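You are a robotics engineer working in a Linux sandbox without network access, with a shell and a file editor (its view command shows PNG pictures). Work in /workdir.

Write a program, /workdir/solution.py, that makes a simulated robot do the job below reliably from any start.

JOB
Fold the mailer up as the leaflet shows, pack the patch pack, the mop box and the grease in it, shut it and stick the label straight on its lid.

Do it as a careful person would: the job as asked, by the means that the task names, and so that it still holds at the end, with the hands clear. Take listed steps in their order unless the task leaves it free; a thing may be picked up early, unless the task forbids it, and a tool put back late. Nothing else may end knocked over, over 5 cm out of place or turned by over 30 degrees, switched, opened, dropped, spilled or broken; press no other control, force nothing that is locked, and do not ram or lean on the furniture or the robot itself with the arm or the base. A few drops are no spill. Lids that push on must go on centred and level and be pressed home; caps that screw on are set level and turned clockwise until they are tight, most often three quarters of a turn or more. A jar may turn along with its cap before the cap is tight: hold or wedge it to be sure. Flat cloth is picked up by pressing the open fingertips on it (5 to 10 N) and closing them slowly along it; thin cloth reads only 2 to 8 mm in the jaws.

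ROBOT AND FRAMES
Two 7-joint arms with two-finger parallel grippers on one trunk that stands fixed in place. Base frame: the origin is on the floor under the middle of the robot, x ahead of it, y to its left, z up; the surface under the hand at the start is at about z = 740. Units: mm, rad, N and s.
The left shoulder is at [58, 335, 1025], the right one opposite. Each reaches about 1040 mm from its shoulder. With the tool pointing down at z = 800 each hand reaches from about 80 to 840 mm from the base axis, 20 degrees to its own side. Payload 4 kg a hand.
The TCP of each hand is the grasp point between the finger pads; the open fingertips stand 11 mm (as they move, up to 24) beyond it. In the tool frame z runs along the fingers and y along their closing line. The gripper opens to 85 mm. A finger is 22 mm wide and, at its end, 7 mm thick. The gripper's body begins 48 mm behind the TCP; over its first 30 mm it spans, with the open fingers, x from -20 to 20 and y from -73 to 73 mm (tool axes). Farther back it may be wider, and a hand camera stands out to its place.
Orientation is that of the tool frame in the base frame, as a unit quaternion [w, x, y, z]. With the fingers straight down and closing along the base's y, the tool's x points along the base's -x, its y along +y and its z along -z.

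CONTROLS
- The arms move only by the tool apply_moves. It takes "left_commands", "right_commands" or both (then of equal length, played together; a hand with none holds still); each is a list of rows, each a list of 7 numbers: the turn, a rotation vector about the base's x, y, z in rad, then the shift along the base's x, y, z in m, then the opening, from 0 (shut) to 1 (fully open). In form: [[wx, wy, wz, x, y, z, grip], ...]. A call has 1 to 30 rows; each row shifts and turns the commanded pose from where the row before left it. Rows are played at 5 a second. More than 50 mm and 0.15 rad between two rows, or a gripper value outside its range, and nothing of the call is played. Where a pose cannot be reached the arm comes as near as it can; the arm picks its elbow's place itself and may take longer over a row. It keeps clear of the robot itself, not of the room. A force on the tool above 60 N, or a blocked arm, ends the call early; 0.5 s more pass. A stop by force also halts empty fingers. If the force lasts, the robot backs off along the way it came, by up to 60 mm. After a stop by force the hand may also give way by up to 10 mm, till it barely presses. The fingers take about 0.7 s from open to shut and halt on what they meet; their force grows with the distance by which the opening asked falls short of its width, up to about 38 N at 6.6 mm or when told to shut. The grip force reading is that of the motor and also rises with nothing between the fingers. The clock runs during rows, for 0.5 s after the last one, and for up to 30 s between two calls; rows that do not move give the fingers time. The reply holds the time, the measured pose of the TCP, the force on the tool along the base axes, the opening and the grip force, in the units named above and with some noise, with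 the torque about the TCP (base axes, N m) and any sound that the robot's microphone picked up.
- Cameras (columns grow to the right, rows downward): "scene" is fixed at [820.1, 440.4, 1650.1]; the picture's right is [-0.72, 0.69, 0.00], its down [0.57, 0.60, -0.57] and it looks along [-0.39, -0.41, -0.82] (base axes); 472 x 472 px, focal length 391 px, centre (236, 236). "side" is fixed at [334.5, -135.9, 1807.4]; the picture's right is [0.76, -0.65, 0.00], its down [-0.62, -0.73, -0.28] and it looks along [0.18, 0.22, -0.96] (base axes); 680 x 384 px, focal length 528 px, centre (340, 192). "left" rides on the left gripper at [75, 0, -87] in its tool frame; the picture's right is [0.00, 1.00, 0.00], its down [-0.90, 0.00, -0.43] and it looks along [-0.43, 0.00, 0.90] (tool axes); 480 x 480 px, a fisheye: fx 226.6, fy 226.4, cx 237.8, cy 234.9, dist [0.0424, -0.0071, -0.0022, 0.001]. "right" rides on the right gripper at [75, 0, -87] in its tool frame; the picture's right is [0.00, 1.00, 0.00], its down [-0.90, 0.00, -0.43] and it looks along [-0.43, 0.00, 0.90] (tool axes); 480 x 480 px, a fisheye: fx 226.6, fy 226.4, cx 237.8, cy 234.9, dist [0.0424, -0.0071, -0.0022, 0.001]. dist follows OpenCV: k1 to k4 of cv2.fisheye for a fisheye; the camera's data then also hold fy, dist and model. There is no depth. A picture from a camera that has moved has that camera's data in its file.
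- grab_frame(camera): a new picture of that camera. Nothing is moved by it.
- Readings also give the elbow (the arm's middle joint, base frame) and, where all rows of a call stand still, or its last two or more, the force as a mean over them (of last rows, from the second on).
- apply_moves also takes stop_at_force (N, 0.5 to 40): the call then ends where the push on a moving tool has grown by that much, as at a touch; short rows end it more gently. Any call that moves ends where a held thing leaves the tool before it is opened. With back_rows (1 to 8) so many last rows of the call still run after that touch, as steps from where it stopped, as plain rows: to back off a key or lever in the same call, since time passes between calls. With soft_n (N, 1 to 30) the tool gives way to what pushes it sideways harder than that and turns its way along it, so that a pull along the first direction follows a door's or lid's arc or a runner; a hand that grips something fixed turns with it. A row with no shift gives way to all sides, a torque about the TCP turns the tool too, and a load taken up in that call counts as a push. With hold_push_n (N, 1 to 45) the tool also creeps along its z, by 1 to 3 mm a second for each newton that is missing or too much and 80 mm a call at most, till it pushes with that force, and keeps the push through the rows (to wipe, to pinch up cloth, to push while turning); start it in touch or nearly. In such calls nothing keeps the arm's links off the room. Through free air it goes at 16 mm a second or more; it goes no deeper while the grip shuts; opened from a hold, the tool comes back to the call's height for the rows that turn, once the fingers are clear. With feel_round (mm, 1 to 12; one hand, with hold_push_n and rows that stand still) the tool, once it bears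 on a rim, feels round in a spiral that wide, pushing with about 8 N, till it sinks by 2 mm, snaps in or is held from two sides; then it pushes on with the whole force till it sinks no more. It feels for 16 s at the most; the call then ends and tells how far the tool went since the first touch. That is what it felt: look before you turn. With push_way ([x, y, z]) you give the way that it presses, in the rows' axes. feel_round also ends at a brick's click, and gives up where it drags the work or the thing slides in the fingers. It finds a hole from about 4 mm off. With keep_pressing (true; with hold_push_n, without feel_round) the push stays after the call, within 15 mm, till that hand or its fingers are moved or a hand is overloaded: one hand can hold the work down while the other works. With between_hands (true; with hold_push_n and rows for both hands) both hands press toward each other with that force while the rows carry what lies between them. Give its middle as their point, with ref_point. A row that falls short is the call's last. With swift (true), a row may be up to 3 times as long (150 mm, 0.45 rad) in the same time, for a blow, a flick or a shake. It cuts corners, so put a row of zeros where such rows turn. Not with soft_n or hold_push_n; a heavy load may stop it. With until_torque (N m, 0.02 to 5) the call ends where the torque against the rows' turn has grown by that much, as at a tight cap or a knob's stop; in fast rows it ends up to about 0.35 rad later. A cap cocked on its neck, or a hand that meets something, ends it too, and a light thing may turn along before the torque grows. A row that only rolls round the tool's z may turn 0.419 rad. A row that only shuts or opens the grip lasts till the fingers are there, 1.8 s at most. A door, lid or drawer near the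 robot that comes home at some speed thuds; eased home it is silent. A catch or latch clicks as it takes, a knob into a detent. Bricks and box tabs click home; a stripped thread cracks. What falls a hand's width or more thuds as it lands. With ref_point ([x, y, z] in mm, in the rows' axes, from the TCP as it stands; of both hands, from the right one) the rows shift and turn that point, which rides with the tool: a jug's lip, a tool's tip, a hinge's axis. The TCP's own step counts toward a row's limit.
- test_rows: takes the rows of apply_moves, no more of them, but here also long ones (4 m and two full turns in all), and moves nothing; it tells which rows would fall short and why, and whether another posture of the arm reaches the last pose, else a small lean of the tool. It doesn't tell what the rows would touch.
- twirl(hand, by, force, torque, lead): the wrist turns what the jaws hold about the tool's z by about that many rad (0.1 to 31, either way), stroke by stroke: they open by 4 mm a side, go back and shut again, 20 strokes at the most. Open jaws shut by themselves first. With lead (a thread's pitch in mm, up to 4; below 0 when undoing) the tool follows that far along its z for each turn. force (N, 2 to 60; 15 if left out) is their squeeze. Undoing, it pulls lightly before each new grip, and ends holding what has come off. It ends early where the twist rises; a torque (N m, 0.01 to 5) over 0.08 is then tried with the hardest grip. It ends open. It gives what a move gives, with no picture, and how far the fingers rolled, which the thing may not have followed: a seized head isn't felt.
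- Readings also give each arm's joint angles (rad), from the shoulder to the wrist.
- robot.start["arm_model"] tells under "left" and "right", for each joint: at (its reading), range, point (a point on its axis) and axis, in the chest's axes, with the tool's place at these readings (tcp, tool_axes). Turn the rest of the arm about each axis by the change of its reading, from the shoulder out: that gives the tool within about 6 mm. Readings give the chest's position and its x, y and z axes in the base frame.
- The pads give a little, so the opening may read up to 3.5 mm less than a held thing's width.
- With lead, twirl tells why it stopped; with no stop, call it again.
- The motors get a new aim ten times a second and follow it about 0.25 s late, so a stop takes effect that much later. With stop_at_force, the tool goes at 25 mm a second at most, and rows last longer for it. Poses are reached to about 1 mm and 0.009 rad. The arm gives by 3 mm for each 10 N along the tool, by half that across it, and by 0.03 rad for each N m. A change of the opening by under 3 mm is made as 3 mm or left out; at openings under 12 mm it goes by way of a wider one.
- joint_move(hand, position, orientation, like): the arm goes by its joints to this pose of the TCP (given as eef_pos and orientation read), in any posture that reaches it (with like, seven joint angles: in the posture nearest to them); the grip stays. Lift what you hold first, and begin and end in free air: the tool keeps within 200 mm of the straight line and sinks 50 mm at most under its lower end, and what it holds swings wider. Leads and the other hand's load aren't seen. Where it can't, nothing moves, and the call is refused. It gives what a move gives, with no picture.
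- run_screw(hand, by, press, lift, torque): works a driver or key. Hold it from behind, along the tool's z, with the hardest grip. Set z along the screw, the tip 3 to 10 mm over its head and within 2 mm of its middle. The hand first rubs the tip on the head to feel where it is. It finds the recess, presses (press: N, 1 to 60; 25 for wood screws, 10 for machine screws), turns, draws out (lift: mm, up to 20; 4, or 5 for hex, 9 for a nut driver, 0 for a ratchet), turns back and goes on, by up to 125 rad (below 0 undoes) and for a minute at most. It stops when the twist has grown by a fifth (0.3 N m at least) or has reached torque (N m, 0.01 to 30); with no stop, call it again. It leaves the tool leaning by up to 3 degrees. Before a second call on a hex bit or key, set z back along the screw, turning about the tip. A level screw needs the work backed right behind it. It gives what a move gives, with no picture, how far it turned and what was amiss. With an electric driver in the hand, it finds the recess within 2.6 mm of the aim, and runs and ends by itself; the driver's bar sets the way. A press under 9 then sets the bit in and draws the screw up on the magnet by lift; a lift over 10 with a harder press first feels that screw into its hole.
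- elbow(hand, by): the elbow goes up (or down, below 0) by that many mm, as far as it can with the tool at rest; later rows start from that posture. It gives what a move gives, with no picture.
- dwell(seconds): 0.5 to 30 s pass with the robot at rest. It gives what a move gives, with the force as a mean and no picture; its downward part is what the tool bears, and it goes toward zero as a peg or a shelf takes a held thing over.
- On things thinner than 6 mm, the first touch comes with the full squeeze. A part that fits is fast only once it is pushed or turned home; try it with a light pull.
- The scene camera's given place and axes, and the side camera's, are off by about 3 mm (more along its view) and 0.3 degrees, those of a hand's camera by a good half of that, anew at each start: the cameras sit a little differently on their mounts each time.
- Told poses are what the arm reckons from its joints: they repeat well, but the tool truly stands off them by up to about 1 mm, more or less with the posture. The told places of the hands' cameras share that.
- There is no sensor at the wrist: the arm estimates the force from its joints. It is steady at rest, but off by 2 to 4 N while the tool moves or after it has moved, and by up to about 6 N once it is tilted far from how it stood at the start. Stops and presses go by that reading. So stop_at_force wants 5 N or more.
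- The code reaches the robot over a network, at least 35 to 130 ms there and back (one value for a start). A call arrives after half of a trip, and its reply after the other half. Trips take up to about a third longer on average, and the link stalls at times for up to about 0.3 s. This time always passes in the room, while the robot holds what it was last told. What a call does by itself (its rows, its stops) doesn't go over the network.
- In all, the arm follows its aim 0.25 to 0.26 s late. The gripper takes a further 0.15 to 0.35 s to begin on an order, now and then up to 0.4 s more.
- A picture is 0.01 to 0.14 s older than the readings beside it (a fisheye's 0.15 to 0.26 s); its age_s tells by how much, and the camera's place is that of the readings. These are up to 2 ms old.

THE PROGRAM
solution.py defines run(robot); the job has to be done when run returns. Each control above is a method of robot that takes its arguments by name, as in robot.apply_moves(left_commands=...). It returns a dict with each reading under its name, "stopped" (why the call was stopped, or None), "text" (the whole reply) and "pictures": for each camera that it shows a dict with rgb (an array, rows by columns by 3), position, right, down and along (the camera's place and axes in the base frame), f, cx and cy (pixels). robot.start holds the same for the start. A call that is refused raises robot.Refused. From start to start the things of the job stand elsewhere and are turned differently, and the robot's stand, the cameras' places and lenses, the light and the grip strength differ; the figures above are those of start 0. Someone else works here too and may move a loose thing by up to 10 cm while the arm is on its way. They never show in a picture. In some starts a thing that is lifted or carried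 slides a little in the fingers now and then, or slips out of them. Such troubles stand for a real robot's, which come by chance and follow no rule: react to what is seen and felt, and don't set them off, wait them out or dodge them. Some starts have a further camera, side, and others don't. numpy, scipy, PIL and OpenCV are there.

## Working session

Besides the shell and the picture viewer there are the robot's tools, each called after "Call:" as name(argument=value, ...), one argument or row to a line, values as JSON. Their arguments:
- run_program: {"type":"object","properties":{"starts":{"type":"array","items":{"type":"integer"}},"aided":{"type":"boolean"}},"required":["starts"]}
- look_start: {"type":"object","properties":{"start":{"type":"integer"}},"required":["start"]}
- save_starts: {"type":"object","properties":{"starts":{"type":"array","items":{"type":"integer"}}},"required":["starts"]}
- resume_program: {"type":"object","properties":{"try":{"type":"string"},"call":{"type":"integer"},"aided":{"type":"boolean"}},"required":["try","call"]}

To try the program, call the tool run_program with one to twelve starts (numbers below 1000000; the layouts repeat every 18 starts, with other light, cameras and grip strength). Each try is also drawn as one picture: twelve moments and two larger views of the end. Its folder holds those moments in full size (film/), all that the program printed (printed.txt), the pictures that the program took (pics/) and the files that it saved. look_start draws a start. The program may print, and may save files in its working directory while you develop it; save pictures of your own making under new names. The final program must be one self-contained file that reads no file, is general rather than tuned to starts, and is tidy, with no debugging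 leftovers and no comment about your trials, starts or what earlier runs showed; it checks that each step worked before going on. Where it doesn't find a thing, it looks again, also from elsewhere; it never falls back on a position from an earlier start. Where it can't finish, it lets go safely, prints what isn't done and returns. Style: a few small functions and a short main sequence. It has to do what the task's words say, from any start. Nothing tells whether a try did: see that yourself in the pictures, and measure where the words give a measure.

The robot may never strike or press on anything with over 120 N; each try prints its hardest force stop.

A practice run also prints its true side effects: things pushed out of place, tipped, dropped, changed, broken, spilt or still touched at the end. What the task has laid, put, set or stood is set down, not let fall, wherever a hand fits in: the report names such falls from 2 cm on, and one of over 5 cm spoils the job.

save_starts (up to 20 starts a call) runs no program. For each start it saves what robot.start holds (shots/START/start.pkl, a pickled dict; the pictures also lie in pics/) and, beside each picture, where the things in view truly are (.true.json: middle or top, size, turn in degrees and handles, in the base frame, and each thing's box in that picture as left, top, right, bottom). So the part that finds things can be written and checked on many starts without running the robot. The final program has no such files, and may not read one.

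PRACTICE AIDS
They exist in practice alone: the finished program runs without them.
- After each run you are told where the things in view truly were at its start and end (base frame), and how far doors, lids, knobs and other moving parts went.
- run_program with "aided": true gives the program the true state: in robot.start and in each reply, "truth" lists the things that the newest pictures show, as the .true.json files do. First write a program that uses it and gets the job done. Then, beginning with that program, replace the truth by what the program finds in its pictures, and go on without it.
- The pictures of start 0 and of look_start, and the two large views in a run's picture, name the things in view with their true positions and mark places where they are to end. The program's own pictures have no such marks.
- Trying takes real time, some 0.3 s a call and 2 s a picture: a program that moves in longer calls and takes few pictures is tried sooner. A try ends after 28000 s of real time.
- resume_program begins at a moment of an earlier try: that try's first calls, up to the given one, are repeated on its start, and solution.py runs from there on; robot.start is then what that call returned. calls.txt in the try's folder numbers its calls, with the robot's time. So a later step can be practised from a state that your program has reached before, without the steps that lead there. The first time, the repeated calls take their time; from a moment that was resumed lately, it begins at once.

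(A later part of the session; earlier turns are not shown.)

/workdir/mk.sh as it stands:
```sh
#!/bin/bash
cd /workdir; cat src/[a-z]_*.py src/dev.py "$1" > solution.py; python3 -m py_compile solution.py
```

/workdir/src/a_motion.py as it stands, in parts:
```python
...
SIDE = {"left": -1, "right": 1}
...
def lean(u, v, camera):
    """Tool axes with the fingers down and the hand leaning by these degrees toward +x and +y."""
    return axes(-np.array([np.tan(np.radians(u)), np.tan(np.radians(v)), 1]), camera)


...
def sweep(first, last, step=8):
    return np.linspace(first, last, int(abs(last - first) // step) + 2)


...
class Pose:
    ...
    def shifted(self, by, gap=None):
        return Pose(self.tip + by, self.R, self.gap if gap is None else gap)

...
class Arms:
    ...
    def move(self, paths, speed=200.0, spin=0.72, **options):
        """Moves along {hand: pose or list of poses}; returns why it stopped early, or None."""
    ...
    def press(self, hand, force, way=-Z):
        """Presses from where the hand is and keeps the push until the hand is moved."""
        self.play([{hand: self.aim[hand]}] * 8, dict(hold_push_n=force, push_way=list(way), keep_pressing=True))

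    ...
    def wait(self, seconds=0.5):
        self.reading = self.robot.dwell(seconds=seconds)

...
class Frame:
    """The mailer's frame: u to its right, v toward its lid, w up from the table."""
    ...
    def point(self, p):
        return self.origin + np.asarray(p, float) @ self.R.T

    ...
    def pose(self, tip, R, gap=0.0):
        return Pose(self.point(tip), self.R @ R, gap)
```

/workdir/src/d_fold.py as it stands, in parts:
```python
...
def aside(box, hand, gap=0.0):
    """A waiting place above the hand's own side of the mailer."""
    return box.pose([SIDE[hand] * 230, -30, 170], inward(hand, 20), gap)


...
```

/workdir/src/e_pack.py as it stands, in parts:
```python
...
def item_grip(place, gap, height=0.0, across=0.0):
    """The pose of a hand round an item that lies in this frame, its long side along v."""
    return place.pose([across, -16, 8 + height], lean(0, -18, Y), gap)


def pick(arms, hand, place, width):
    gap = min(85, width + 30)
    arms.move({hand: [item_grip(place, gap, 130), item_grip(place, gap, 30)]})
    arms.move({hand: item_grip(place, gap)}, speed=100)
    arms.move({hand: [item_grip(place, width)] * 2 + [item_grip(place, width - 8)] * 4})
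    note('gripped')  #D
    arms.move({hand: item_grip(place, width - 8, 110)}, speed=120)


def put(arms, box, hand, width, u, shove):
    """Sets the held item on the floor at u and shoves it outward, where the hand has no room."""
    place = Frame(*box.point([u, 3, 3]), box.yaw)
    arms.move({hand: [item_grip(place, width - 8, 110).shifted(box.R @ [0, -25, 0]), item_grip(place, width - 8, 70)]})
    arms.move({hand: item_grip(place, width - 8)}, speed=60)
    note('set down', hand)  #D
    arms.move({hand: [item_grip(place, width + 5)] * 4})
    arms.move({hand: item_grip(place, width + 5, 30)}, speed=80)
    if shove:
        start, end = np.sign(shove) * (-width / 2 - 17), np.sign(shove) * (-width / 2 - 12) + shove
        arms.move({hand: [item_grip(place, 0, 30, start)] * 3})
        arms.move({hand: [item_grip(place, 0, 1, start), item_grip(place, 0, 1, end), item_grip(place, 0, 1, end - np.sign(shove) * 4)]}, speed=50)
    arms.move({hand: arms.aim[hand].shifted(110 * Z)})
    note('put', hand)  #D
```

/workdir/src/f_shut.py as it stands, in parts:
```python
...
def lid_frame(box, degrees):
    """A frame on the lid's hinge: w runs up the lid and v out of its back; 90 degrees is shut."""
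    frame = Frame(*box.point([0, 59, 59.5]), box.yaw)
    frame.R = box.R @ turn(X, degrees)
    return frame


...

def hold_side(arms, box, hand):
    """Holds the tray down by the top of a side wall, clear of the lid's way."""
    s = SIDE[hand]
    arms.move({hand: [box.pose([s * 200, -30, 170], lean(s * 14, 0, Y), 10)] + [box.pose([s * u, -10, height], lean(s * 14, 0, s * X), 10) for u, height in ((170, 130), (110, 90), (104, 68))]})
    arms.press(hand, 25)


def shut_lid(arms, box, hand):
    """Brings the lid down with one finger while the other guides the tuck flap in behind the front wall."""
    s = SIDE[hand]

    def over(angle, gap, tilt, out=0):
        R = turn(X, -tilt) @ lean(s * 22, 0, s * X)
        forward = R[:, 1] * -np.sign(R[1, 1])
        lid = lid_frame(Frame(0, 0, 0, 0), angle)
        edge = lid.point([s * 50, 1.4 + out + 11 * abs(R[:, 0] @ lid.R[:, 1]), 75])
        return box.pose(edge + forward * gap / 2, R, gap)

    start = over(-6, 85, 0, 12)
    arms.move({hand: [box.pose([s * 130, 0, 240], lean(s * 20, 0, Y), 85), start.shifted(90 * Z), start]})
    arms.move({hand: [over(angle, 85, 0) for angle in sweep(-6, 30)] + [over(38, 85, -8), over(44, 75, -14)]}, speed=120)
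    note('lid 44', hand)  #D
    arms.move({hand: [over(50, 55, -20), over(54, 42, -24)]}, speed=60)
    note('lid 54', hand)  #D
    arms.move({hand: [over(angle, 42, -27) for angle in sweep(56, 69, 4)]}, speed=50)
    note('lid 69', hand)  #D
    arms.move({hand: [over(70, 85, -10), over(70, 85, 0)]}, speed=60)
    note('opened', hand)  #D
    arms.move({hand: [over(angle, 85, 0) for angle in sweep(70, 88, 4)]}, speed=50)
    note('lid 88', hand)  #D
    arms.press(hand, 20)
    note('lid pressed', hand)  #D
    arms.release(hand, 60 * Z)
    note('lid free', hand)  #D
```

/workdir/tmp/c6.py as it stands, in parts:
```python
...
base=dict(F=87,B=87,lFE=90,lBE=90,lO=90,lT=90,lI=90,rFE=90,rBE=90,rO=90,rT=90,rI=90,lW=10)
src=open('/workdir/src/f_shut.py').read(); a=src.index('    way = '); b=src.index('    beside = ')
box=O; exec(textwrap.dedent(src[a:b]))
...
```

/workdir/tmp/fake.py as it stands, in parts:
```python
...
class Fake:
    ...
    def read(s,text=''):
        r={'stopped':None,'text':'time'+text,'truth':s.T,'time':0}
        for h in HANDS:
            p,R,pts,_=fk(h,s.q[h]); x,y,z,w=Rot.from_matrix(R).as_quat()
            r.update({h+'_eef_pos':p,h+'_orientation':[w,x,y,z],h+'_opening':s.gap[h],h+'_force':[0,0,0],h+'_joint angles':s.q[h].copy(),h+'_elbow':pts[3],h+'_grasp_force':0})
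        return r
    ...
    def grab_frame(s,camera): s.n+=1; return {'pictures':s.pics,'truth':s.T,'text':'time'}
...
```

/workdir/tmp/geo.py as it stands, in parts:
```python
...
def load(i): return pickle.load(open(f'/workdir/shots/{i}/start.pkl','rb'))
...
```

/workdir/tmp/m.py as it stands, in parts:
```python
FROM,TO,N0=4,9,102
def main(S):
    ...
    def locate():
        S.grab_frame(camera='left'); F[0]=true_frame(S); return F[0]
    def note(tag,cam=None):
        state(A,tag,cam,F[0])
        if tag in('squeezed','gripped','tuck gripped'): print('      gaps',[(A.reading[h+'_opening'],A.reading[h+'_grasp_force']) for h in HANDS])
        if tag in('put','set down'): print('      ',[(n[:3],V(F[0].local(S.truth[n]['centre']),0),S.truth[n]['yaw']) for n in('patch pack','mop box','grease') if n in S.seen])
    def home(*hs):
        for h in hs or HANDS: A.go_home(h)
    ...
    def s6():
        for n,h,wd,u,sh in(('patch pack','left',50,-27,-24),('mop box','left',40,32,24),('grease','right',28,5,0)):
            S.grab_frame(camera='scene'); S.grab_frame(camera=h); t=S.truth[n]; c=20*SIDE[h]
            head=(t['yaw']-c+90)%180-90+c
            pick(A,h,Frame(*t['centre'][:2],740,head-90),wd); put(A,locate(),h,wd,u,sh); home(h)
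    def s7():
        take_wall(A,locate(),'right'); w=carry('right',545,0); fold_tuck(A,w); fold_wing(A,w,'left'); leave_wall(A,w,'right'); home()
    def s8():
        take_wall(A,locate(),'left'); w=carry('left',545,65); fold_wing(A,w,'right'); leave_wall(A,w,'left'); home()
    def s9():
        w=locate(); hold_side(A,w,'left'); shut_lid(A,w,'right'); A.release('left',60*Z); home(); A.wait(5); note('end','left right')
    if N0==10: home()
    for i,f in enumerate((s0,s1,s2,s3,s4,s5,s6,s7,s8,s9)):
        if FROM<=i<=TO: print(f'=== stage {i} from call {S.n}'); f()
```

Call:
resume_program(
  try="026_start7",
  call=102,
  aided=true,
)

```text
start 7: the program ran to its end; ended at 528 s after 159 calls; force stops 0; side effects: none; picture: runs/028_start7/film.png
truly, at the start (base frame, mm): mailer middle [494.0, 89.0, 741.0], turned -95.0 degrees; patch pack middle [748.0, 287.0, 749.0], turned -80.0 degrees; mailer inside top [498.0, 88.0, 743.0], turned -95.0 degrees; mop box middle [573.0, 363.0, 748.0], turned -7.0 degrees; grease middle [495.0, -216.0, 750.0], turned -25.0 degrees; label middle [557.0, -344.0, 816.0], turned -99.0 degrees; mailer left inner wall middle [509.0, 280.0, 741.0], turned to 0.0 degrees (shut 90.0, open 0.0); mailer left wall top middle [507.0, 248.0, 741.0], turned to 0.0 degrees (shut 90.0, open 0.0); mailer left outer wall middle [504.0, 216.0, 741.0], turned to -0.0 degrees (shut 90.0, open 0.0); mailer left front ear middle [420.0, 215.0, 741.0], turned to -0.0 degrees (shut 90.0, open 0.0); mailer right inner wall middle [478.0, -102.0, 741.0], turned to 0.0 degrees (shut 90.0, open 0.0); label feeder middle [610.0, -353.0, 777.0], turned -99.0 degrees; mailer right wall top middle [481.0, -71.0, 741.0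], turned to 0.0 degrees (shut 90.0, open 0.0); mailer left back ear middle [587.0, 201.0, 741.0], turned to 0.0 degrees (shut 90.0, open 0.0); mailer right outer wall middle [484.0, -38.0, 741.0], turned to -0.0 degrees (shut 90.0, open 0.0); mailer right back ear middle [568.0, -37.0, 741.0], turned to 0.0 degrees (shut 90.0, open 0.0)
truly, at the end (base frame, mm): mailer middle [530.0, 62.0, 741.0], turned -99.0 degrees; patch pack middle [584.0, 191.0, 749.0], turned 1.0 degrees; mop box middle [604.0, 400.0, 748.0], turned 5.0 degrees; grease middle [535.0, 61.0, 753.0], turned -4.0 degrees; label middle [557.0, -344.0, 815.0], turned -99.0 degrees; mailer left lid wing middle [551.0, 145.0, 836.0], turned to 92.5 degrees (shut 90.0, open 0.0); mailer tuck flap middle [504.0, 66.0, 895.0], turned to 55.1 degrees (shut 90.0, open 0.0); mailer left wall top middle [544.0, 156.0, 799.0], turned to 92.3 degrees (shut 90.0, open 0.0); mailer left front ear middle [513.0, 160.0, 769.0], turned to 89.5 degrees (shut 90.0, open 0.0); mailer lid middle [557.0, 58.0, 847.0], turned to 29.7 degrees (shut 90.0, open 0.0); mailer left outer wall middle [545.0, 159.0, 771.0], turned to 89.5 degrees (shut 90.0, open 0.0); mailer left inner wall middle [544.0, 152.0, 771.0], turned to 86.9 degrees (shut 90.0, open 0.0); mailer right lid wing middle [525.0, -25.0, 836.0], turned to 91.2 degrees (shut 90.0, open 0.0); label feeder middle [610.0, -352.0, 777.0], turned -99.0 degrees; mailer right wall top middle [516.0, -33.0, 799.0], turned to 92.1 degrees (shut 90.0, open 0.0); mailer front wall middle [474.0, 70.0, 770.0], turned to 89.5 degrees (shut 90.0, open 0.0)
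truly, parts that move: mailer left inner wall turns from 90 (shut) to 0 (open) degrees: 0 at the start, 0 to 109.3 on the way, 86.9 at the end; mailer left wall top turns from 90 (shut) to 0 (open) degrees: 0 at the start, 0 to 94.1 on the way, 92.3 at the end; mailer left outer wall turns from 90 (shut) to 0 (open) degrees: -0 at the start, -0 to 90.4 on the way, 89.5 at the end; mailer left front ear turns from 90 (shut) to 0 (open) degrees: -0 at the start, -0 to 90 on the way, 89.5 at the end; mailer right inner wall turns from 90 (shut) to 0 (open) degrees: 0 at the start, 0 to 107.4 on the way, 87.2 at the end; mailer right wall top turns from 90 (shut) to 0 (open) degrees: 0 at the start, -0.2 to 98.9 on the way, 92.1 at the end; mailer left back ear turns from 90 (shut) to 0 (open) degrees: 0 at the start, 0 to 90 on the way, 89.5 at the end; mailer right outer wall turns from 90 (shut) to 0 (open) degrees: -0 at the start, -0 to 90.5 on the way, 89.5 at the end
   gaps [(3.1, 17.2), (3.1, 17.4)]
[205] tuck over: M(4,3,2) -1 t0 | F=87 lid=-6 tuck=122 lT=92 lW=-7 rFE=90 rBE=90 rO=90 rT=92 rI=87 |l (-57,52,156) d(-1,0,2) f(-4,-5,2) |r (19,-55,26) d(1,2,0) f(3,3,-4)
[207] tuck rest: M(1,-0,3) 0 t1 | F=88 B=89 lFE=90 lI=87 lW=10 rFE=90 rBE=90 rO=90 rT=92 rI=87 |l (-135,38,188) d(0,0,0) f(-1,-2,-0) |r (18,-58,26) d(0,0,0) f(1,0,-2)
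[212] flap left 1 over: M(2,2,2) -1 t1 | F=88 lid=-4 tuck=64 lO=90 lT=92 lI=87 lW=160 rO=90 rT=92 rI=87 |l (-52,41,112) d(-0,-0,1) f(1,-3,-2) |r (17,-56,26) d(-1,2,6) f(4,-1,6)
[214] flap left 1 rest: M(1,2,3) -1 t1 | F=88 B=89 lFE=90 lT=92 lI=87 lW=93 rBE=90 rO=90 rT=92 rI=87 |l (-174,26,131) d(1,0,0) f(-0,-2,-2) |r (17,-56,26) d(-1,2,6) f(4,-1,7)
=== stage 8 from call 220
[229] flap right 1 over: M(-1,3,2) 1 t1 | F=88 lid=-4 tuck=64 lFE=90 lO=90 lT=92 lI=87 rBE=90 rT=92 rW=158 |l (-18,-56,24) d(0,2,4) f(0,-0,6) |r (53,41,111) d(1,-0,0) f(3,-2,-3)
[231] flap right 1 rest: M(0,3,3) 1 t2 | F=88 B=89 lFE=90 lBE=90 lO=90 lT=92 lI=87 lW=93 rT=92 rW=91 |l (-17,-56,24) d(1,2,4) f(0,-1,8) |r (175,25,131) d(-0,-0,0) f(2,-1,-3)
=== stage 9 from call 237
[243] lid 44: M(1,-4,1) -3 t0 | lid=32 tuck=58 lFE=90 lO=90 lT=92 lI=87 lW=93 rT=92 rI=87 rW=91 |l (-104,-8,58) d(0,2,-10) f(-1,-7,25) |r (50,-25,109) d(0,2,2) f(1,2,0)
[245] lid 54: M(1,-5,1) -3 t0 | lid=30 tuck=66 lFE=90 lO=90 lT=92 lI=87 lW=93 rT=92 rI=87 rW=91 |l (-104,-8,58) d(0,2,-10) f(-1,-7,25) |r (51,-12,108) d(1,7,10) f(-3,7,3)
[247] lid 69: M(1,-5,1) -3 t0 | lid=43 tuck=54 lFE=90 lO=90 lT=92 lI=87 lW=93 rFE=90 rT=92 rW=91 |l (-103,-9,58) d(1,1,-10) f(-1,-6,24) |r (51,-27,96) d(1,1,15) f(1,-3,12)
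[249] opened: M(1,-5,1) -4 t0 | lid=50 tuck=38 lFE=90 lO=90 lT=92 lI=87 lW=93 rFE=90 rT=92 rW=91 |l (-103,-8,58) d(1,2,-10) f(-1,-6,24) |r (51,-46,100) d(1,6,10) f(1,1,12)
[251] lid 88: M(1,-5,1) -4 t0 | lid=57 tuck=35 lFE=90 lO=90 lT=92 lI=87 lW=93 rFE=90 rT=92 rW=91 |l (-103,-8,58) d(1,2,-10) f(-1,-5,24) |r (50,-49,92) d(0,9,24) f(5,-5,34)
[253] lid pressed: M(1,-5,1) -4 t0 | lid=54 tuck=36 lFE=90 lO=90 lT=92 lI=87 lW=93 rFE=90 rT=92 rW=91 |l (-103,-8,58) d(1,2,-10) f(-1,-6,24) |r (50,-48,95) d(0,10,28) f(2,3,20)
[255] lid free: M(3,-10,2) -7 t0 | lid=35 tuck=55 lFE=90 lO=90 lT=92 lI=87 lW=93 rFE=90 rT=92 rW=91 |l (-103,-8,58) d(1,2,-10) f(0,-4,24) |r (50,-58,137) d(0,0,0) f(2,-1,-2)
[261] end: M(3,-15,1) -9 t0 | lid=30 tuck=55 lFE=90 lO=90 lT=92 lI=87 lW=92 rT=92 rW=91 |l (-164,-55,240) d(1,0,-0) f(-1,-2,-1) |r (295,-55,240) d(0,-0,-0) f(1,1,-3)
```

```bash
cd /workdir; cut -c1-230 runs/028*/printed.txt | head -45
```

```text
=== stage 4 from call 102
[111] squeezed: M(1,5,1) -1 t0 | F=86 lFE=90 lBE=90 lO=90 lT=71 lI=109 lW=10 rFE=88 rBE=85 rO=1 |l (-95,-11,14) d(1,-1,2) f(2,-3,5) |r (17,-54,27) d(-1,4,8) f(3,2,11)
      gaps [(9.6, 21.6), (3.1, 16.8)]
   [113] heard: click, click
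[114] pressed: M(0,4,1) -1 t0 | F=86 lid=1 lFE=90 lBE=90 lO=90 lT=94 lI=86 lW=10 rFE=88 rBE=85 |l (-91,4,63) d(2,-0,-8) f(-0,-13,33) |r (17,-54,27) d(-1,3,8) f(2,3,10)
=== stage 5 from call 121
[134] squeezed: M(0,5,1) 1 t0 | F=87 lFE=90 lO=90 lT=93 lI=86 rFE=90 rBE=90 rO=90 rT=73 rI=107 |l (-18,-54,24) d(0,3,5) f(2,-1,8) |r (95,-12,15) d(-1,-2,3) f(1,-6,6)
      gaps [(3.1, 17.7), (9.6, 17.7)]
   [136] heard: click, click
[137] pressed: M(0,4,1) 1 t0 | F=87 lFE=90 lT=93 lI=86 rFE=90 rBE=90 rO=90 rT=94 rI=86 |l (-18,-54,24) d(0,3,5) f(2,-0,7) |r (91,3,64) d(-2,-1,-7) f(5,-12,32)
=== stage 6 from call 145
[150] gripped: M(1,-0,1) 0 t0 | B=89 lFE=90 lBE=90 lO=90 lT=93 lI=86 lW=10 |l (-238,165,9) d(-0,-0,1) f(0,-3,-1) |r (294,-90,240) d(-1,0,-0) f(1,2,-2)
      gaps [(49.3, 20.4), (0.0, 17.8)]
[155] set down: M(204,4,1) 34 t0 | F=89 B=90 lid=1 lFE=90 lBE=90 lO=90 lT=93 lI=86 lW=10 |l (-28,-13,11) d(-1,-0,0) f(2,-0,0) |r (293,-90,240) d(-1,0,-0) f(1,2,-3)
       [('pat', '(-27,3,12)', 0.0), ('mop', '(-299,-7,8)', -7.0), ('gre', '(280,-85,10)', -25.0)]
[161] put: M(215,7,1) 35 t0 | F=89 B=90 lid=1 lFE=90 lBE=90 lO=90 lT=93 lI=86 lW=10 |l (-10,-13,122) d(-0,-0,0) f(1,-1,-3) |r (293,-90,239) d(-1,0,-1) f(1,2,-3)
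       [('pat', '(-45,8,9)', -13.0), ('mop', '(-299,-7,8)', -7.0), ('gre', '(280,-85,10)', -25.0)]
[167] gripped: M(215,7,1) 35 t0 | F=89 lid=1 lT=93 lW=10 rFE=90 rT=93 |l (-304,-21,16) d(-3,2,8) f(-1,0,13) |r (293,-90,240) d(-1,-0,-0) f(2,1,-2)
      gaps [(34.1, 2.6), (0.0, 17.7)]
   [170] left hand out of reach, approached as far as the arm can: row 13 (row 13: the arm would meet the other arm; short by 19.0 mm and 0.017 rad)
   [171] left hand out of reach, approached as far as the arm can: row 1 (row 1: the arm would meet the other arm; short by 11.0 mm and 0.017 rad)
[172] set down: M(44,29,1) -19 t0 | F=89 B=91 lid=6 tuck=-1 lFE=90 lBE=90 lO=90 lT=93 lI=87 lW=49 |l (-47,14,120) d(0,0,0) f(-0,-1,-0) |r (8,-124,239) d(0,0,0) f(2,-2,-2)
       [('pat', '(-212,150,9)', -13.0), ('mop', '(-442,330,8)', 5.0), ('gre', '(0,-113,10)', -25.0)]
   [173] left hand out of reach, approached as far as the arm can: row 1 (row 1: the arm would meet the other arm; short by 35.0 mm and 0.035 rad)
   [174] left hand out of reach, approached as far as the arm can: row 1 (row 1: the arm would meet the other arm; short by 15.0 mm and 0.017 rad)
   [175] left hand out of reach, approached as far as the arm can: row 1 (row 1: the arm would meet the other arm; short by 31.0 mm and 0.035 rad)
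   [176] left hand out of reach, approached as far as the arm can: row 1 (row 1: the arm would meet the other arm; short by 10.0 mm and 0.017 rad)
[178] put: M(44,29,1) -19 t0 | F=89 lid=6 tuck=-1 lFE=90 lBE=90 lO=90 lT=93 lI=87 lW=49 |l (-47,14,230) d(-1,-0,-0) f(-0,1,-2) |r (9,-124,240) d(0,0,0) f(2,-2,-2)
       [('pat', '(-212,150,9)', -13.0), ('mop', '(-442,330,8)', 5.0), ('gre', '(0,-113,10)', -25.0)]
[184] gripped: M(44,29,1) -19 t0 | F=89 B=91 lFE=90 lO=90 lT=93 lI=87 rO=90 rT=93 rI=87 |l (-368,139,239) d(0,-0,-1) f(-0,-2,1) |r (-13,-120,8) d(0,0,0) f(-0,-1,0)
      gaps [(31.9, 0.1), (27.9, 20.9)]
[189] set down: M(0,0,1) 0 t0 | F=89 B=91 lFE=90 lT=93 lI=87 rFE=90 rBE=90 rO=90 rT=93 rI=87 |l (-425,-30,239) d(0,-0,-1) f(-0,-2,1) |r (5,-13,12) d(0,-0,1) f(-0,-0,-2)
       [('pat', '(-281,31,9)', -13.0), ('mop', '(-557,126,8)', 5.0), ('gre', '(6,2,13)', 16.0)]
[193] put: M(0,0,1) 0 t0 | F=89 B=91 lid=5 tuck=-1 lT=93 lW=48 rFE=90 rT=93 rI=87 |l (-425,-30,239) d(0,-0,-1) f(-0,-3,0) |r (6,-13,152) d(1,-0,1) f(-0,-2,-1)
       [('pat', '(-281,31,9)', -13.0), ('mop', '(-557,126,8)', 5.0), ('gre', '(5,4,13)', 16.0)]
=== stage 7 from call 194
[202] tuck gripped: M(2,1,4) -1 t1 | F=88 B=89 lid=-2 lW=48 rFE=90 rBE=90 rO=90 rT=92 rI=87 |l (-55,67,203) d(1,0,-0) f(-1,-2,-4) |r (18,-57,28) d(0,1,2) f(4,-1,0)
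      gaps [(3.1, 17.2), (3.1, 17.4)]
[205] tuck over: M(4,3,2) -1 t0 | F=87 lid=-6 tuck=122 lT=92 lW=-7 rFE=90 rBE=90 rO=90 rT=92 rI=87 |l (-57,52,156) d(-1,0,2) f(-4,-5,2) |r (19,-55,26) d(1,2,0) f(3,3,-4)
[207] tuck rest: M(1,-0,3) 0 t1 | F=88 B=89 lFE=90 lI=87 lW=10 rFE=90 rBE=90 rO=90 rT=92 rI=87 |l (-135,38,188) d(0,0,0) f(-1,-2,-0) |r (18,-58,26) d(0,0,0) f(1,0,-2)
[212] flap left 1 over: M(2,2,2) -1 t1 | F=88 lid=-4 tuck=64 lO=90 lT=92 lI=87 lW=160 rO=90 rT=92 rI=87 |l (-52,41,112) d(-0,-0,1) f(1,-3,-2) |r (17,-56,26) d(-1,2,6) f(4,-1,6)
[214] flap left 1 rest: M(1,2,3) -1 t1 | F=88 B=89 lFE=90 lT=92 lI=87 lW=93 rBE=90 rO=90 rT=92 rI=87 |l (-174,26,131) d(1,0,0) f(-0,-2,-2) |r (17,-56,26) d(-1,2,6) f(4,-1,7)
=== stage 8 from call 220
[229] flap right 1 over: M(-1,3,2) 1 t1 | F=88 lid=-4 tuck=64 lFE=90 lO=90 lT=92 lI=87 rBE=90 rT=92 rW=158 |l (-18,-56,24) d(0,2,4) f(0,-0,6) |r (53,41,111) d(1,-0,0) f(3,-2,-3)
[231] flap right 1 rest: M(0,3,3) 1 t2 | F=88 B=89 lFE=90 lBE=90 lO=90 lT=92 lI=87 lW=93 rT=92 rW=91 |l (-17,-56,24) d(1,2,4) f(0,-1,8) |r (175,25,131) d(-0,-0,0) f(2,-1,-3)
```

```bash
cd /workdir && python3 - <<'E'
import pickle,numpy as np
L=pickle.load(open('runs/028_start7/log.pkl','rb'))
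for n,name,r in L:
    T={t['name']:t for t in r.get('truth',[])}
    if 160<=n<=169: print(n,name,r['time'],T.get('mop box',{}).get('centre'),r['left_eef_pos'])
    if 232<=n<=245: print(n,name,r['time'],T.get('mailer',{}).get('centre'),T.get('mailer',{}).get('yaw'),r['left_eef_pos'],r['right_eef_pos'],T.get('mailer lid',{}).get('now'))
E
ls runs/028*/pics | grep png | tail -12 | tr '\n' ' '
```

```text
160 apply_moves 327.4 [573.0, 363.0, 748.0] [559.2, 74.0, 884.9]
162 joint_move 333.4 [573.0, 363.0, 748.0] [490.5, 240.6, 1002.4]
165 apply_moves 337.2 [596.0, 404.0, 748.0] [551.9, 366.7, 793.5]
166 apply_moves 338.1 [606.0, 419.0, 748.0] [554.2, 368.8, 769.8]
167 apply_moves 340.3 [604.0, 400.0, 748.0] [551.8, 368.6, 777.7]
168 apply_moves 341.9 [604.0, 400.0, 748.0] [549.4, 366.0, 881.1]
232 apply_moves 464.6 [548.0, 65.0, 743.0] -89.0 [487.9, 97.9, 782.6] [514.5, -173.0, 932.1] None
233 apply_moves 466.6 [545.0, 65.0, 741.0] -90.0 [486.7, 98.9, 782.6] [514.8, -173.0, 932.2] None
234 dwell 467.6 [545.0, 65.0, 741.0] -90.0 [486.7, 98.9, 782.7] [514.8, -173.0, 932.2] None
235 apply_moves 470.3 [545.0, 65.0, 741.0] -90.0 [514.5, 304.0, 932.6] [514.9, -172.8, 932.2] None
236 joint_move 471.5 [545.0, 65.0, 741.0] -90.0 [490.0, 240.0, 1002.1] [514.7, -173.0, 932.1] None
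237 joint_move 472.9 [545.0, 65.0, 741.0] -90.0 [490.2, 239.9, 1001.8] [490.3, -239.9, 1002.1] -0.6
239 apply_moves 478.6 [545.0, 65.0, 741.0] -90.0 [534.3, 175.1, 831.2] [490.5, -239.6, 1001.6] -0.6
240 apply_moves 480.8 [546.0, 65.0, 741.0] -90.0 [535.4, 174.2, 821.7] [490.0, -239.6, 1001.9] -0.6
241 apply_moves 487.1 [546.0, 65.0, 741.0] -90.0 [535.7, 174.2, 821.7] [583.4, 10.8, 883.0] -1.2
242 apply_moves 489.8 [541.0, 64.0, 741.0] -93.0 [536.4, 175.0, 821.5] [516.5, 9.5, 862.0] 31.8
244 apply_moves 490.9 [540.0, 64.0, 741.0] -93.0 [536.4, 174.9, 821.5] [525.2, 6.6, 863.6] 29.6
269_right.png 271_right.png 278_left.png 284_right.png 286_right.png 288_right.png 290_right.png 292_right.png 294_right.png 296_right.png 302_left.png 303_right.png 
```

View /workdir/runs/028_start7/film.png

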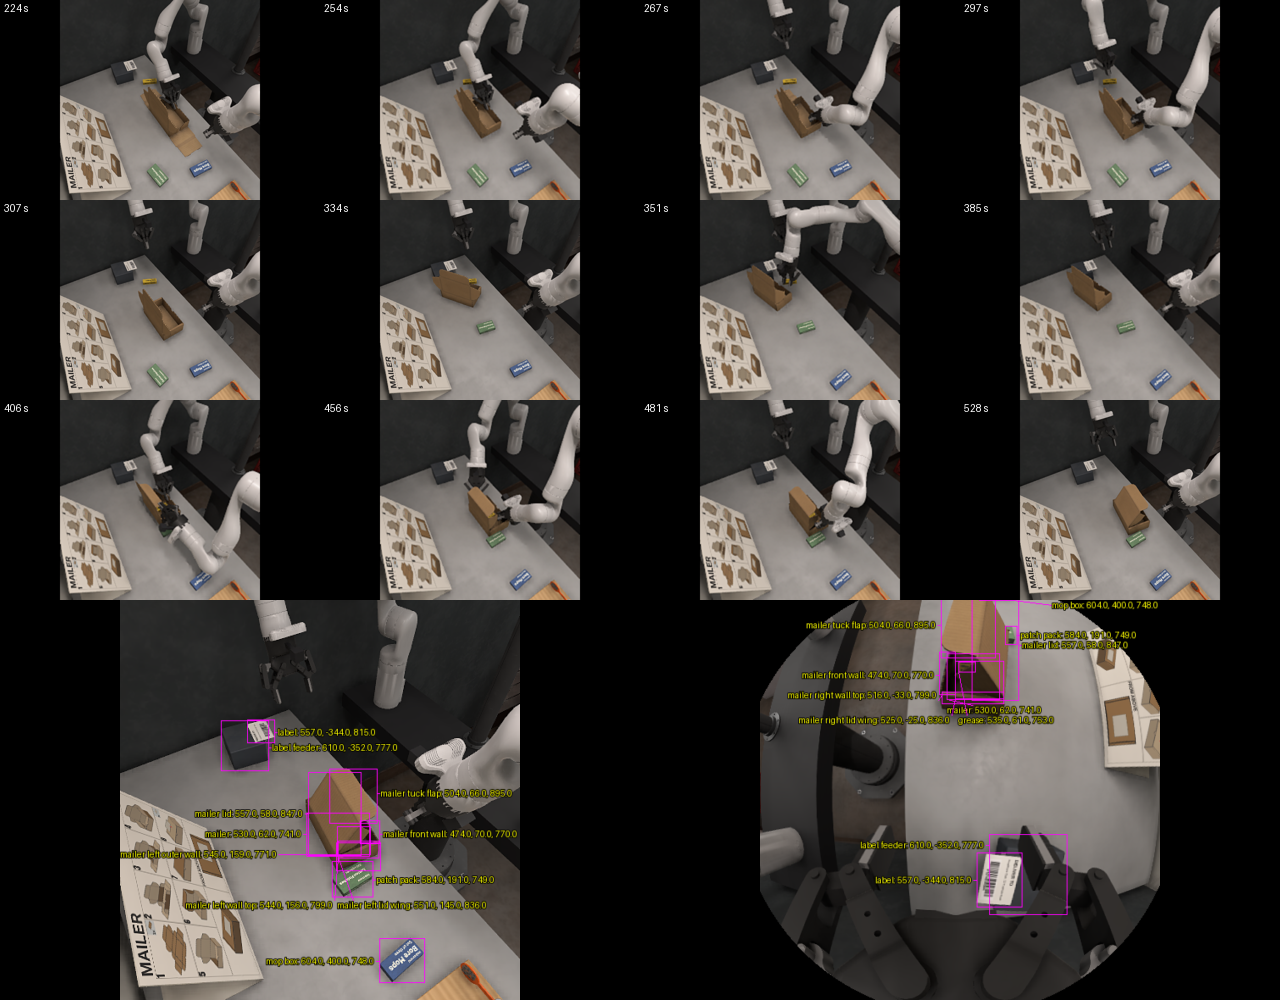

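```bash
cd /workdir && python3 - <<'E'
s=open('src/f_shut.py').read()
s=s.replace("box.point([0, 59, 59.5])","box.point([0, 57, 59.5])")
a=s.index('def hold_side'); b=s.index('def shut_lid')
s=s[:a]+'''def hold_side(arms, box, hand):
    """Holds the tray down by the top of a side wall, clear of the lid's way."""
    s = SIDE[hand]
    spots = [box.pose([s * u, 0, height], lean(s * 14, 0, s * X), 76) for u, height in ((170, 130), (110, 90), (104, 67))]
    arms.move({hand: [box.pose([s * 200, -30, 170], lean(s * 14, 0, Y), 76)] + spots})
    arms.press(hand, 35)


'''+s[b:]
a=s.index('    arms.move({hand: [over(angle, 85, 0) for angle in sweep(-6, 30)]'); b=s.index("    note('lid 69'")
s=s[:a]+'''    arms.move({hand: [over(angle, 85, np.interp(angle, [20, 52], [0, -26])) for angle in sweep(-6, 52)]}, speed=120)
    note('lid 52', hand)  #D
    arms.move({hand: [over(52, gap, -26) for gap in np.linspace(85, 42, 8)]}, speed=60)
    note('narrowed', hand)  #D
    arms.move({hand: [over(angle, 42, -27) for angle in sweep(54, 70, 4)]}, speed=50)
'''+s[b:]
s=s.replace("[over(70, 85, -10), over(70, 85, 0)]","[over(71, 50, -24), over(71, 66, -12), over(71, 85, 0)]").replace("sweep(70, 88, 4)","sweep(72, 88, 4)")
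open('src/f_shut.py','w').write(s)
s=open('src/e_pack.py').read()
s=s.replace("    arms.move({hand: [item_grip(place, gap, 130), item_grip(place, gap, 30)]})\n","""    arms.move({hand: [item_grip(place, gap, 130), item_grip(place, gap, 45)]})
""")
s=s.replace("item_grip(place, width - 8, 110)}, speed=120)","item_grip(place, width - 8, 40)}, speed=120)")
s=s.replace("""[item_grip(place, width - 8, 110).shifted(box.R @ [0, -25, 0]), item_grip(place, width - 8, 70)]})""","""[item_grip(place, width - 8, height, SIDE[hand] * out - u).shifted(box.R @ [0, v, 0])
                      for out, v, height in ((230, -35, 40), (150, -35, 80), (SIDE[hand] * u, -20, 80), (SIDE[hand] * u, 0, 64))]})""")
open('src/e_pack.py','w').write(s)
m=open('tmp/m.py').read()
a=m.index("            S.grab_frame(camera='scene')"); b=m.index("    def s7")
m=m[:a]+'''            def where():
                S.grab_frame(camera=h); t=S.truth[n]; c=20*SIDE[h]; return Frame(*t['centre'][:2],740,(t['yaw']-c+90)%180-90+c-90)
            w=locate(); p=where()
            for _ in range(4):
                A.move({h:[item_grip(p,80,130),item_grip(p,80,60)]}); A.wait(1); q=where(); d=np.linalg.norm(q.origin-p.origin); p=q
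                if d<3: break
            pick(A,h,p,wd); put(A,w,h,wd,u,sh); A.move({h:aside(w,h)}); home(h)
'''+m[b:]
m=m.replace("FROM,TO,N0=4,9,102","FROM,TO,N0=6,9,145")
m=m.replace("    if N0==10: home()","    if N0==10: home()\n    else: S.grab_frame(camera='scene')")
open('tmp/m.py','w').write(m)
E
sed -i 's/\[item_grip(place, gap, 130), item_grip(place, gap, 45)\]/item_grip(place, gap, 45)/' src/e_pack.py
sed -i 's/N0=6,9,145/N0=6,9,10/' tmp/m.py; ./mk.sh tmp/m.py; python3 tmp/fake.py 7 560 65 -90 -q | grep -v "gaps\|^       "; sed -i 's/N0=6,9,10/N0=6,9,145/' tmp/m.py; ./mk.sh tmp/m.py; sed -n 143,147p runs/028*/calls.txt
```

```text
=== stage 6 from call 12
=== stage 7 from call 64
  <60> l [ 0.1  1.1  0.4  1.5 -1.6  1.8 -0.7] sw-17 llim=(np.float64(0.1), 6)
  <62> l [ 0.1  1.2  0.4  1.6 -1.8  1.9  1.6] sw-20 llim=(np.float64(0.14), 6)
  <64> l [-0.   1.1  0.4  1.6 -1.6  1.9  0.6] sw-21 llim=(np.float64(0.12), 6)
  <65> l [ 0.4  0.5  0.7  1.7 -0.7  1.2  2.1] sw-22 llim=(np.float64(0.08), 6)
=== stage 8 from call 85
=== stage 9 from call 100
  <99> r [ 1.   0.9  0.9  1.7 -1.3  1.1 -1.1] sw-40 arms=149.85
  <100> r [ 1.   0.9  0.9  1.7 -1.3  1.1 -1.1] sw-40 arms=149.85
143 303.3 s apply_moves
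144 304.6 s joint_move
145 306.4 s joint_move
146 306.5 s grab_frame
147 306.6 s grab_frame
```

Call:
resume_program(
  try="028_start7",
  call=145,
  aided=true,
)

```text
start 7: the program ran to its end; ended at 544 s after 128 calls; force stops 0; side effects: none; picture: runs/029_start7/film.png
truly, at the start (base frame, mm): mailer middle [494.0, 89.0, 741.0], turned -95.0 degrees; patch pack middle [748.0, 287.0, 749.0], turned -80.0 degrees; mailer inside top [498.0, 88.0, 743.0], turned -95.0 degrees; mop box middle [573.0, 363.0, 748.0], turned -7.0 degrees; grease middle [495.0, -216.0, 750.0], turned -25.0 degrees; label middle [557.0, -344.0, 816.0], turned -99.0 degrees; mailer left inner wall middle [509.0, 280.0, 741.0], turned to 0.0 degrees (shut 90.0, open 0.0); mailer left wall top middle [507.0, 248.0, 741.0], turned to 0.0 degrees (shut 90.0, open 0.0); mailer left outer wall middle [504.0, 216.0, 741.0], turned to -0.0 degrees (shut 90.0, open 0.0); mailer left front ear middle [420.0, 215.0, 741.0], turned to -0.0 degrees (shut 90.0, open 0.0); mailer right inner wall middle [478.0, -102.0, 741.0], turned to 0.0 degrees (shut 90.0, open 0.0); label feeder middle [610.0, -353.0, 777.0], turned -99.0 degrees; mailer right wall top middle [481.0, -71.0, 741.0], turned to 0.0 degrees (shut 90.0, open 0.0); mailer left back ear middle [587.0, 201.0, 741.0], turned to 0.0 degrees (shut 90.0, open 0.0); mailer right outer wall middle [484.0, -38.0, 741.0], turned to -0.0 degrees (shut 90.0, open 0.0); mailer right back ear middle [568.0, -37.0, 741.0], turned to 0.0 degrees (shut 90.0, open 0.0)
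truly, at the end (base frame, mm): mailer middle [522.0, 41.0, 741.0], turned -103.0 degrees; patch pack middle [547.0, 239.0, 749.0], turned 1.0 degrees; mop box middle [601.0, 391.0, 748.0], turned 5.0 degrees; grease middle [526.0, 30.0, 753.0], turned -12.0 degrees; label middle [557.0, -344.0, 816.0], turned -99.0 degrees; mailer left lid wing middle [549.0, 123.0, 837.0], turned to 92.3 degrees (shut 90.0, open 0.0); mailer tuck flap middle [498.0, 47.0, 902.0], turned to 40.8 degrees (shut 90.0, open 0.0); mailer left wall top middle [543.0, 134.0, 799.0], turned to 91.9 degrees (shut 90.0, open 0.0); mailer right lid wing middle [511.0, -45.0, 837.0], turned to 90.2 degrees (shut 90.0, open 0.0); mailer left front ear middle [512.0, 141.0, 769.0], turned to 89.5 degrees (shut 90.0, open 0.0); mailer left outer wall middle [544.0, 137.0, 771.0], turned to 89.5 degrees (shut 90.0, open 0.0); mailer left inner wall middle [542.0, 130.0, 771.0], turned to 87.4 degrees (shut 90.0, open 0.0); mailer lid middle [548.0, 35.0, 847.0], turned to 29.4 degrees (shut 90.0, open 0.0); mailer right wall top middle [500.0, -52.0, 799.0], turned to 92.4 degrees (shut 90.0, open 0.0); label feeder middle [610.0, -353.0, 777.0], turned -99.0 degrees; mailer right outer wall middle [500.0, -55.0, 771.0], turned to 89.5 degrees (shut 90.0, open 0.0)
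truly, parts that move: mailer left inner wall turns from 90 (shut) to 0 (open) degrees: 0 at the start, 0 to 109.3 on the way, 87.4 at the end; mailer left wall top turns from 90 (shut) to 0 (open) degrees: 0 at the start, 0 to 94.1 on the way, 91.9 at the end; mailer left outer wall turns from 90 (shut) to 0 (open) degrees: -0 at the start, -0 to 90.4 on the way, 89.5 at the end; mailer left front ear turns from 90 (shut) to 0 (open) degrees: -0 at the start, -0 to 90 on the way, 89.5 at the end; mailer right inner wall turns from 90 (shut) to 0 (open) degrees: 0 at the start, 0 to 107.4 on the way, 86.9 at the end; mailer right wall top turns from 90 (shut) to 0 (open) degrees: 0 at the start, -0.2 to 98.9 on the way, 92.4 at the end; mailer left back ear turns from 90 (shut) to 0 (open) degrees: 0 at the start, 0 to 90 on the way, 89.5 at the end; mailer right outer wall turns from 90 (shut) to 0 (open) degrees: -0 at the start, -0 to 90.5 on the way, 89.5 at the end
=90 rT=93 rI=86 |l (-55,50,154) d(1,0,1) f(-1,-4,3) |r (18,-56,26) d(0,1,-0) f(2,4,-3)
[218] tuck rest: M(-1,1,3) 0 t1 | F=88 B=89 lid=-1 lFE=90 lI=87 lW=-2 rBE=90 rO=90 rT=93 rI=86 |l (-134,37,188) d(2,1,-0) f(-0,-3,-2) |r (18,-57,26) d(-0,1,-0) f(2,2,-3)
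[223] flap left 1 over: M(1,3,2) -1 t1 | F=88 lid=-4 tuck=66 lO=90 lT=93 lI=87 lW=161 rO=90 rT=93 rI=86 |l (-51,42,111) d(1,0,0) f(-2,-3,-1) |r (18,-55,26) d(0,2,6) f(4,-1,7)
[225] flap left 1 rest: M(0,2,3) -1 t1 | F=88 B=89 lFE=90 lT=93 lI=87 lW=92 rBE=90 rO=90 rT=93 rI=86 |l (-174,26,131) d(1,1,0) f(-0,-1,-1) |r (18,-56,25) d(0,2,5) f(3,-1,6)
=== stage 8 from call 231
[240] flap right 1 over: M(-1,3,2) 1 t1 | F=88 lid=-4 tuck=66 lFE=90 lO=90 lT=92 lI=87 rBE=90 rT=93 rW=158 |l (-18,-55,24) d(-0,3,4) f(0,1,6) |r (53,41,112) d(0,-0,1) f(4,-3,-4)
[242] flap right 1 rest: M(0,3,3) 1 t1 | F=88 B=89 lFE=90 lBE=90 lO=90 lT=92 lI=87 lW=92 rT=93 rW=90 |l (-18,-56,24) d(0,2,4) f(0,0,6) |r (175,26,131) d(-0,0,-0) f(2,-0,-3)
=== stage 9 from call 248
   [253] stopped in row 9 (left hand): the held thing left the tool; the commanded pose is now the measured one
[255] lid 52: M(5,-1,2) -14 t0 | lid=42 tuck=68 lFE=90 lO=90 lT=92 lI=87 lW=92 rFE=90 rT=92 rW=90 |l (-104,-1,33) d(-0,0,-0) f(-2,-8,25) |r (50,-38,90) d(-0,0,0) f(3,-2,-2)
[257] narrowed: M(10,6,7) -10 t3 | lid=46 tuck=59 lFE=90 lO=90 lT=92 lI=87 lW=92 rFE=90 rT=92 rW=90 |l (-107,2,29) d(-3,3,-4) f(-5,-1,14) |r (52,-20,104) d(2,-1,5) f(3,-4,-3)
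[259] lid 69: M(8,4,1) -12 t0 | lid=49 tuck=57 lFE=90 lO=90 lT=92 lI=87 lW=92 rFE=90 rT=92 rW=90 |l (-107,0,24) d(-4,1,-9) f(-5,-1,5) |r (55,-29,91) d(5,2,11) f(8,-3,7)
[261] opened: M(10,-2,1) -13 t0 | lid=50 tuck=26 lFE=90 lO=90 lT=92 lI=87 lW=92 rFE=90 rT=92 rW=90 |l (-107,1,22) d(-3,2,-11) f(-4,1,1) |r (51,-48,98) d(1,7,9) f(5,3,10)
[263] lid 88: M(10,-2,2) -13 t0 | lid=56 tuck=23 lFE=90 lO=90 lT=92 lI=87 lW=92 rFE=90 rT=92 rW=90 |l (-107,0,22) d(-3,1,-12) f(-4,2,1) |r (50,-51,91) d(0,9,23) f(6,-5,32)
[265] lid pressed: M(10,-2,1) -13 t0 | lid=54 tuck=22 lFE=90 lO=90 lT=92 lI=87 lW=92 rFE=90 rT=92 rW=90 |l (-107,0,21) d(-3,1,-12) f(-4,2,1) |r (51,-51,93) d(1,10,25) f(6,-0,21)
[267] lid free: M(24,-23,1) -13 t0 | F=89 lid=29 tuck=41 lFE=90 lO=90 lT=92 lI=87 lW=92 rT=92 rW=90 |l (-104,-1,19) d(-1,0,-14) f(-1,1,-0) |r (50,-59,137) d(0,0,0) f(1,-0,-4)
[273] end: M(24,-23,1) -13 t0 | lid=29 tuck=41 lFE=90 lO=90 lT=92 lI=87 lW=92 rT=92 rW=90 |l (-165,-54,240) d(-0,1,-0) f(1,-0,-1) |r (294,-55,240) d(-1,0,-0) f(1,1,-4)
```

```bash
cd /workdir; cut -c1-230 runs/029*/printed.txt | grep -v "^\[2[3-9]" | head -32
```

```text
=== stage 6 from call 146
[154] gripped: M(0,0,1) 0 t0 | B=89 lFE=90 lBE=90 lO=90 lT=93 lI=86 lW=10 |l (-239,165,9) d(-0,-0,1) f(-2,-1,-2) |r (293,-90,240) d(-0,0,-0) f(0,1,-3)
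      gaps [(49.3, 20.6), (0.0, 17.4)]
   [156] stopped in row 15 (left hand): the held thing left the tool; the commanded pose is now the measured one
[159] set down: M(0,0,1) 0 t0 | F=89 B=89 lFE=90 lBE=90 lO=90 lT=93 lI=86 rFE=90 rI=86 |l (-28,-13,11) d(-1,-0,0) f(1,-3,-0) |r (293,-90,240) d(-0,-0,0) f(0,-1,-3)
       [('pat', '(-175,-33,9)', 1.0), ('mop', '(-299,-7,8)', -7.0), ('gre', '(280,-85,10)', -25.0)]
[165] put: M(0,0,1) 0 t0 | F=89 B=89 lFE=90 lT=93 lI=86 lW=10 rT=93 |l (-11,-13,121) d(-1,0,-1) f(1,-2,-0) |r (293,-90,240) d(-0,-0,0) f(1,-1,-4)
       [('pat', '(-175,-33,9)', 1.0), ('mop', '(-299,-7,8)', -7.0), ('gre', '(280,-85,10)', -25.0)]
[175] gripped: M(0,0,1) 0 t0 | lFE=90 lBE=90 lO=90 lT=93 lI=86 lW=10 |l (-303,-21,11) d(-2,2,3) f(-1,0,6) |r (293,-90,240) d(-0,-0,0) f(2,1,-2)
      gaps [(35.6, 2.2), (0.0, 18.0)]
[179] set down: M(0,0,1) 0 t0 | F=89 B=89 lFE=90 lI=86 rFE=90 rBE=90 rO=90 rT=93 rI=86 |l (32,-13,11) d(0,-0,-0) f(1,-1,-0) |r (293,-90,240) d(-0,-0,0) f(1,-0,-3)
       [('pat', '(-175,-33,9)', 1.0), ('mop', '(-327,21,8)', 5.0), ('gre', '(280,-85,10)', -25.0)]
[185] put: M(0,0,1) 0 t0 | F=89 B=89 lT=93 rFE=90 rO=90 rT=93 rI=86 |l (20,-14,122) d(0,-1,-0) f(1,-0,0) |r (293,-90,240) d(0,0,-0) f(1,0,-3)
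       [('pat', '(-175,-33,9)', 1.0), ('mop', '(-327,21,8)', 5.0), ('gre', '(280,-85,10)', -25.0)]
[195] gripped: M(0,0,1) 0 t0 | lFE=90 lT=93 lW=10 rBE=90 rO=90 rT=93 rI=86 |l (-166,-90,240) d(-0,0,0) f(0,-1,-2) |r (273,-100,8) d(0,-0,-0) f(1,-0,-1)
      gaps [(0.0, 18.0), (27.9, 21.2)]
[199] set down: M(0,0,1) 0 t0 | F=89 B=89 lFE=90 lO=90 lT=93 lI=86 rBE=90 rO=90 rT=93 rI=86 |l (-166,-90,240) d(-0,0,0) f(1,-1,-2) |r (6,-13,11) d(1,0,0) f(-2,-1,-1)
       [('pat', '(-175,-33,9)', 1.0), ('mop', '(-327,21,8)', 5.0), ('gre', '(6,4,13)', 0.0)]
[203] put: M(0,0,1) 0 t0 | F=89 B=89 lT=93 lW=10 rO=90 rT=93 rI=86 |l (-166,-90,240) d(-0,0,0) f(1,-2,-2) |r (5,-13,151) d(0,-0,-0) f(-1,-0,-2)
       [('pat', '(-175,-33,9)', 1.0), ('mop', '(-327,21,8)', 5.0), ('gre', '(6,4,13)', 0.0)]
=== stage 7 from call 205
[213] tuck gripped: M(-1,1,3) 0 t2 | F=89 B=89 lid=-5 lFE=90 lW=10 rBE=90 rO=90 rT=93 rI=86 |l (-56,65,202) d(0,1,-1) f(-0,-1,-1) |r (18,-57,26) d(0,1,-0) f(2,2,-3)
      gaps [(3.1, 16.8), (3.1, 17.0)]
[216] tuck over: M(0,1,2) 0 t0 | F=87 B=87 lid=-7 tuck=123 lT=93 lW=-11 rBE=90 rO=90 rT=93 rI=86 |l (-55,50,154) d(1,0,1) f(-1,-4,3) |r (18,-56,26) d(0,1,-0) f(2,4,-3)
[218] tuck rest: M(-1,1,3) 0 t1 | F=88 B=89 lid=-1 lFE=90 lI=87 lW=-2 rBE=90 rO=90 rT=93 rI=86 |l (-134,37,188) d(2,1,-0) f(-0,-3,-2) |r (18,-57,26) d(-0,1,-0) f(2,2,-3)
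[223] flap left 1 over: M(1,3,2) -1 t1 | F=88 lid=-4 tuck=66 lO=90 lT=93 lI=87 lW=161 rO=90 rT=93 rI=86 |l (-51,42,111) d(1,0,0) f(-2,-3,-1) |r (18,-55,26) d(0,2,6) f(4,-1,7)
[225] flap left 1 rest: M(0,2,3) -1 t1 | F=88 B=89 lFE=90 lT=93 lI=87 lW=92 rBE=90 rO=90 rT=93 rI=86 |l (-174,26,131) d(1,1,0) f(-0,-1,-1) |r (18,-56,25) d(0,2,5) f(3,-1,6)
=== stage 8 from call 231
=== stage 9 from call 248
   [253] stopped in row 9 (left hand): the held thing left the tool; the commanded pose is now the measured one
```

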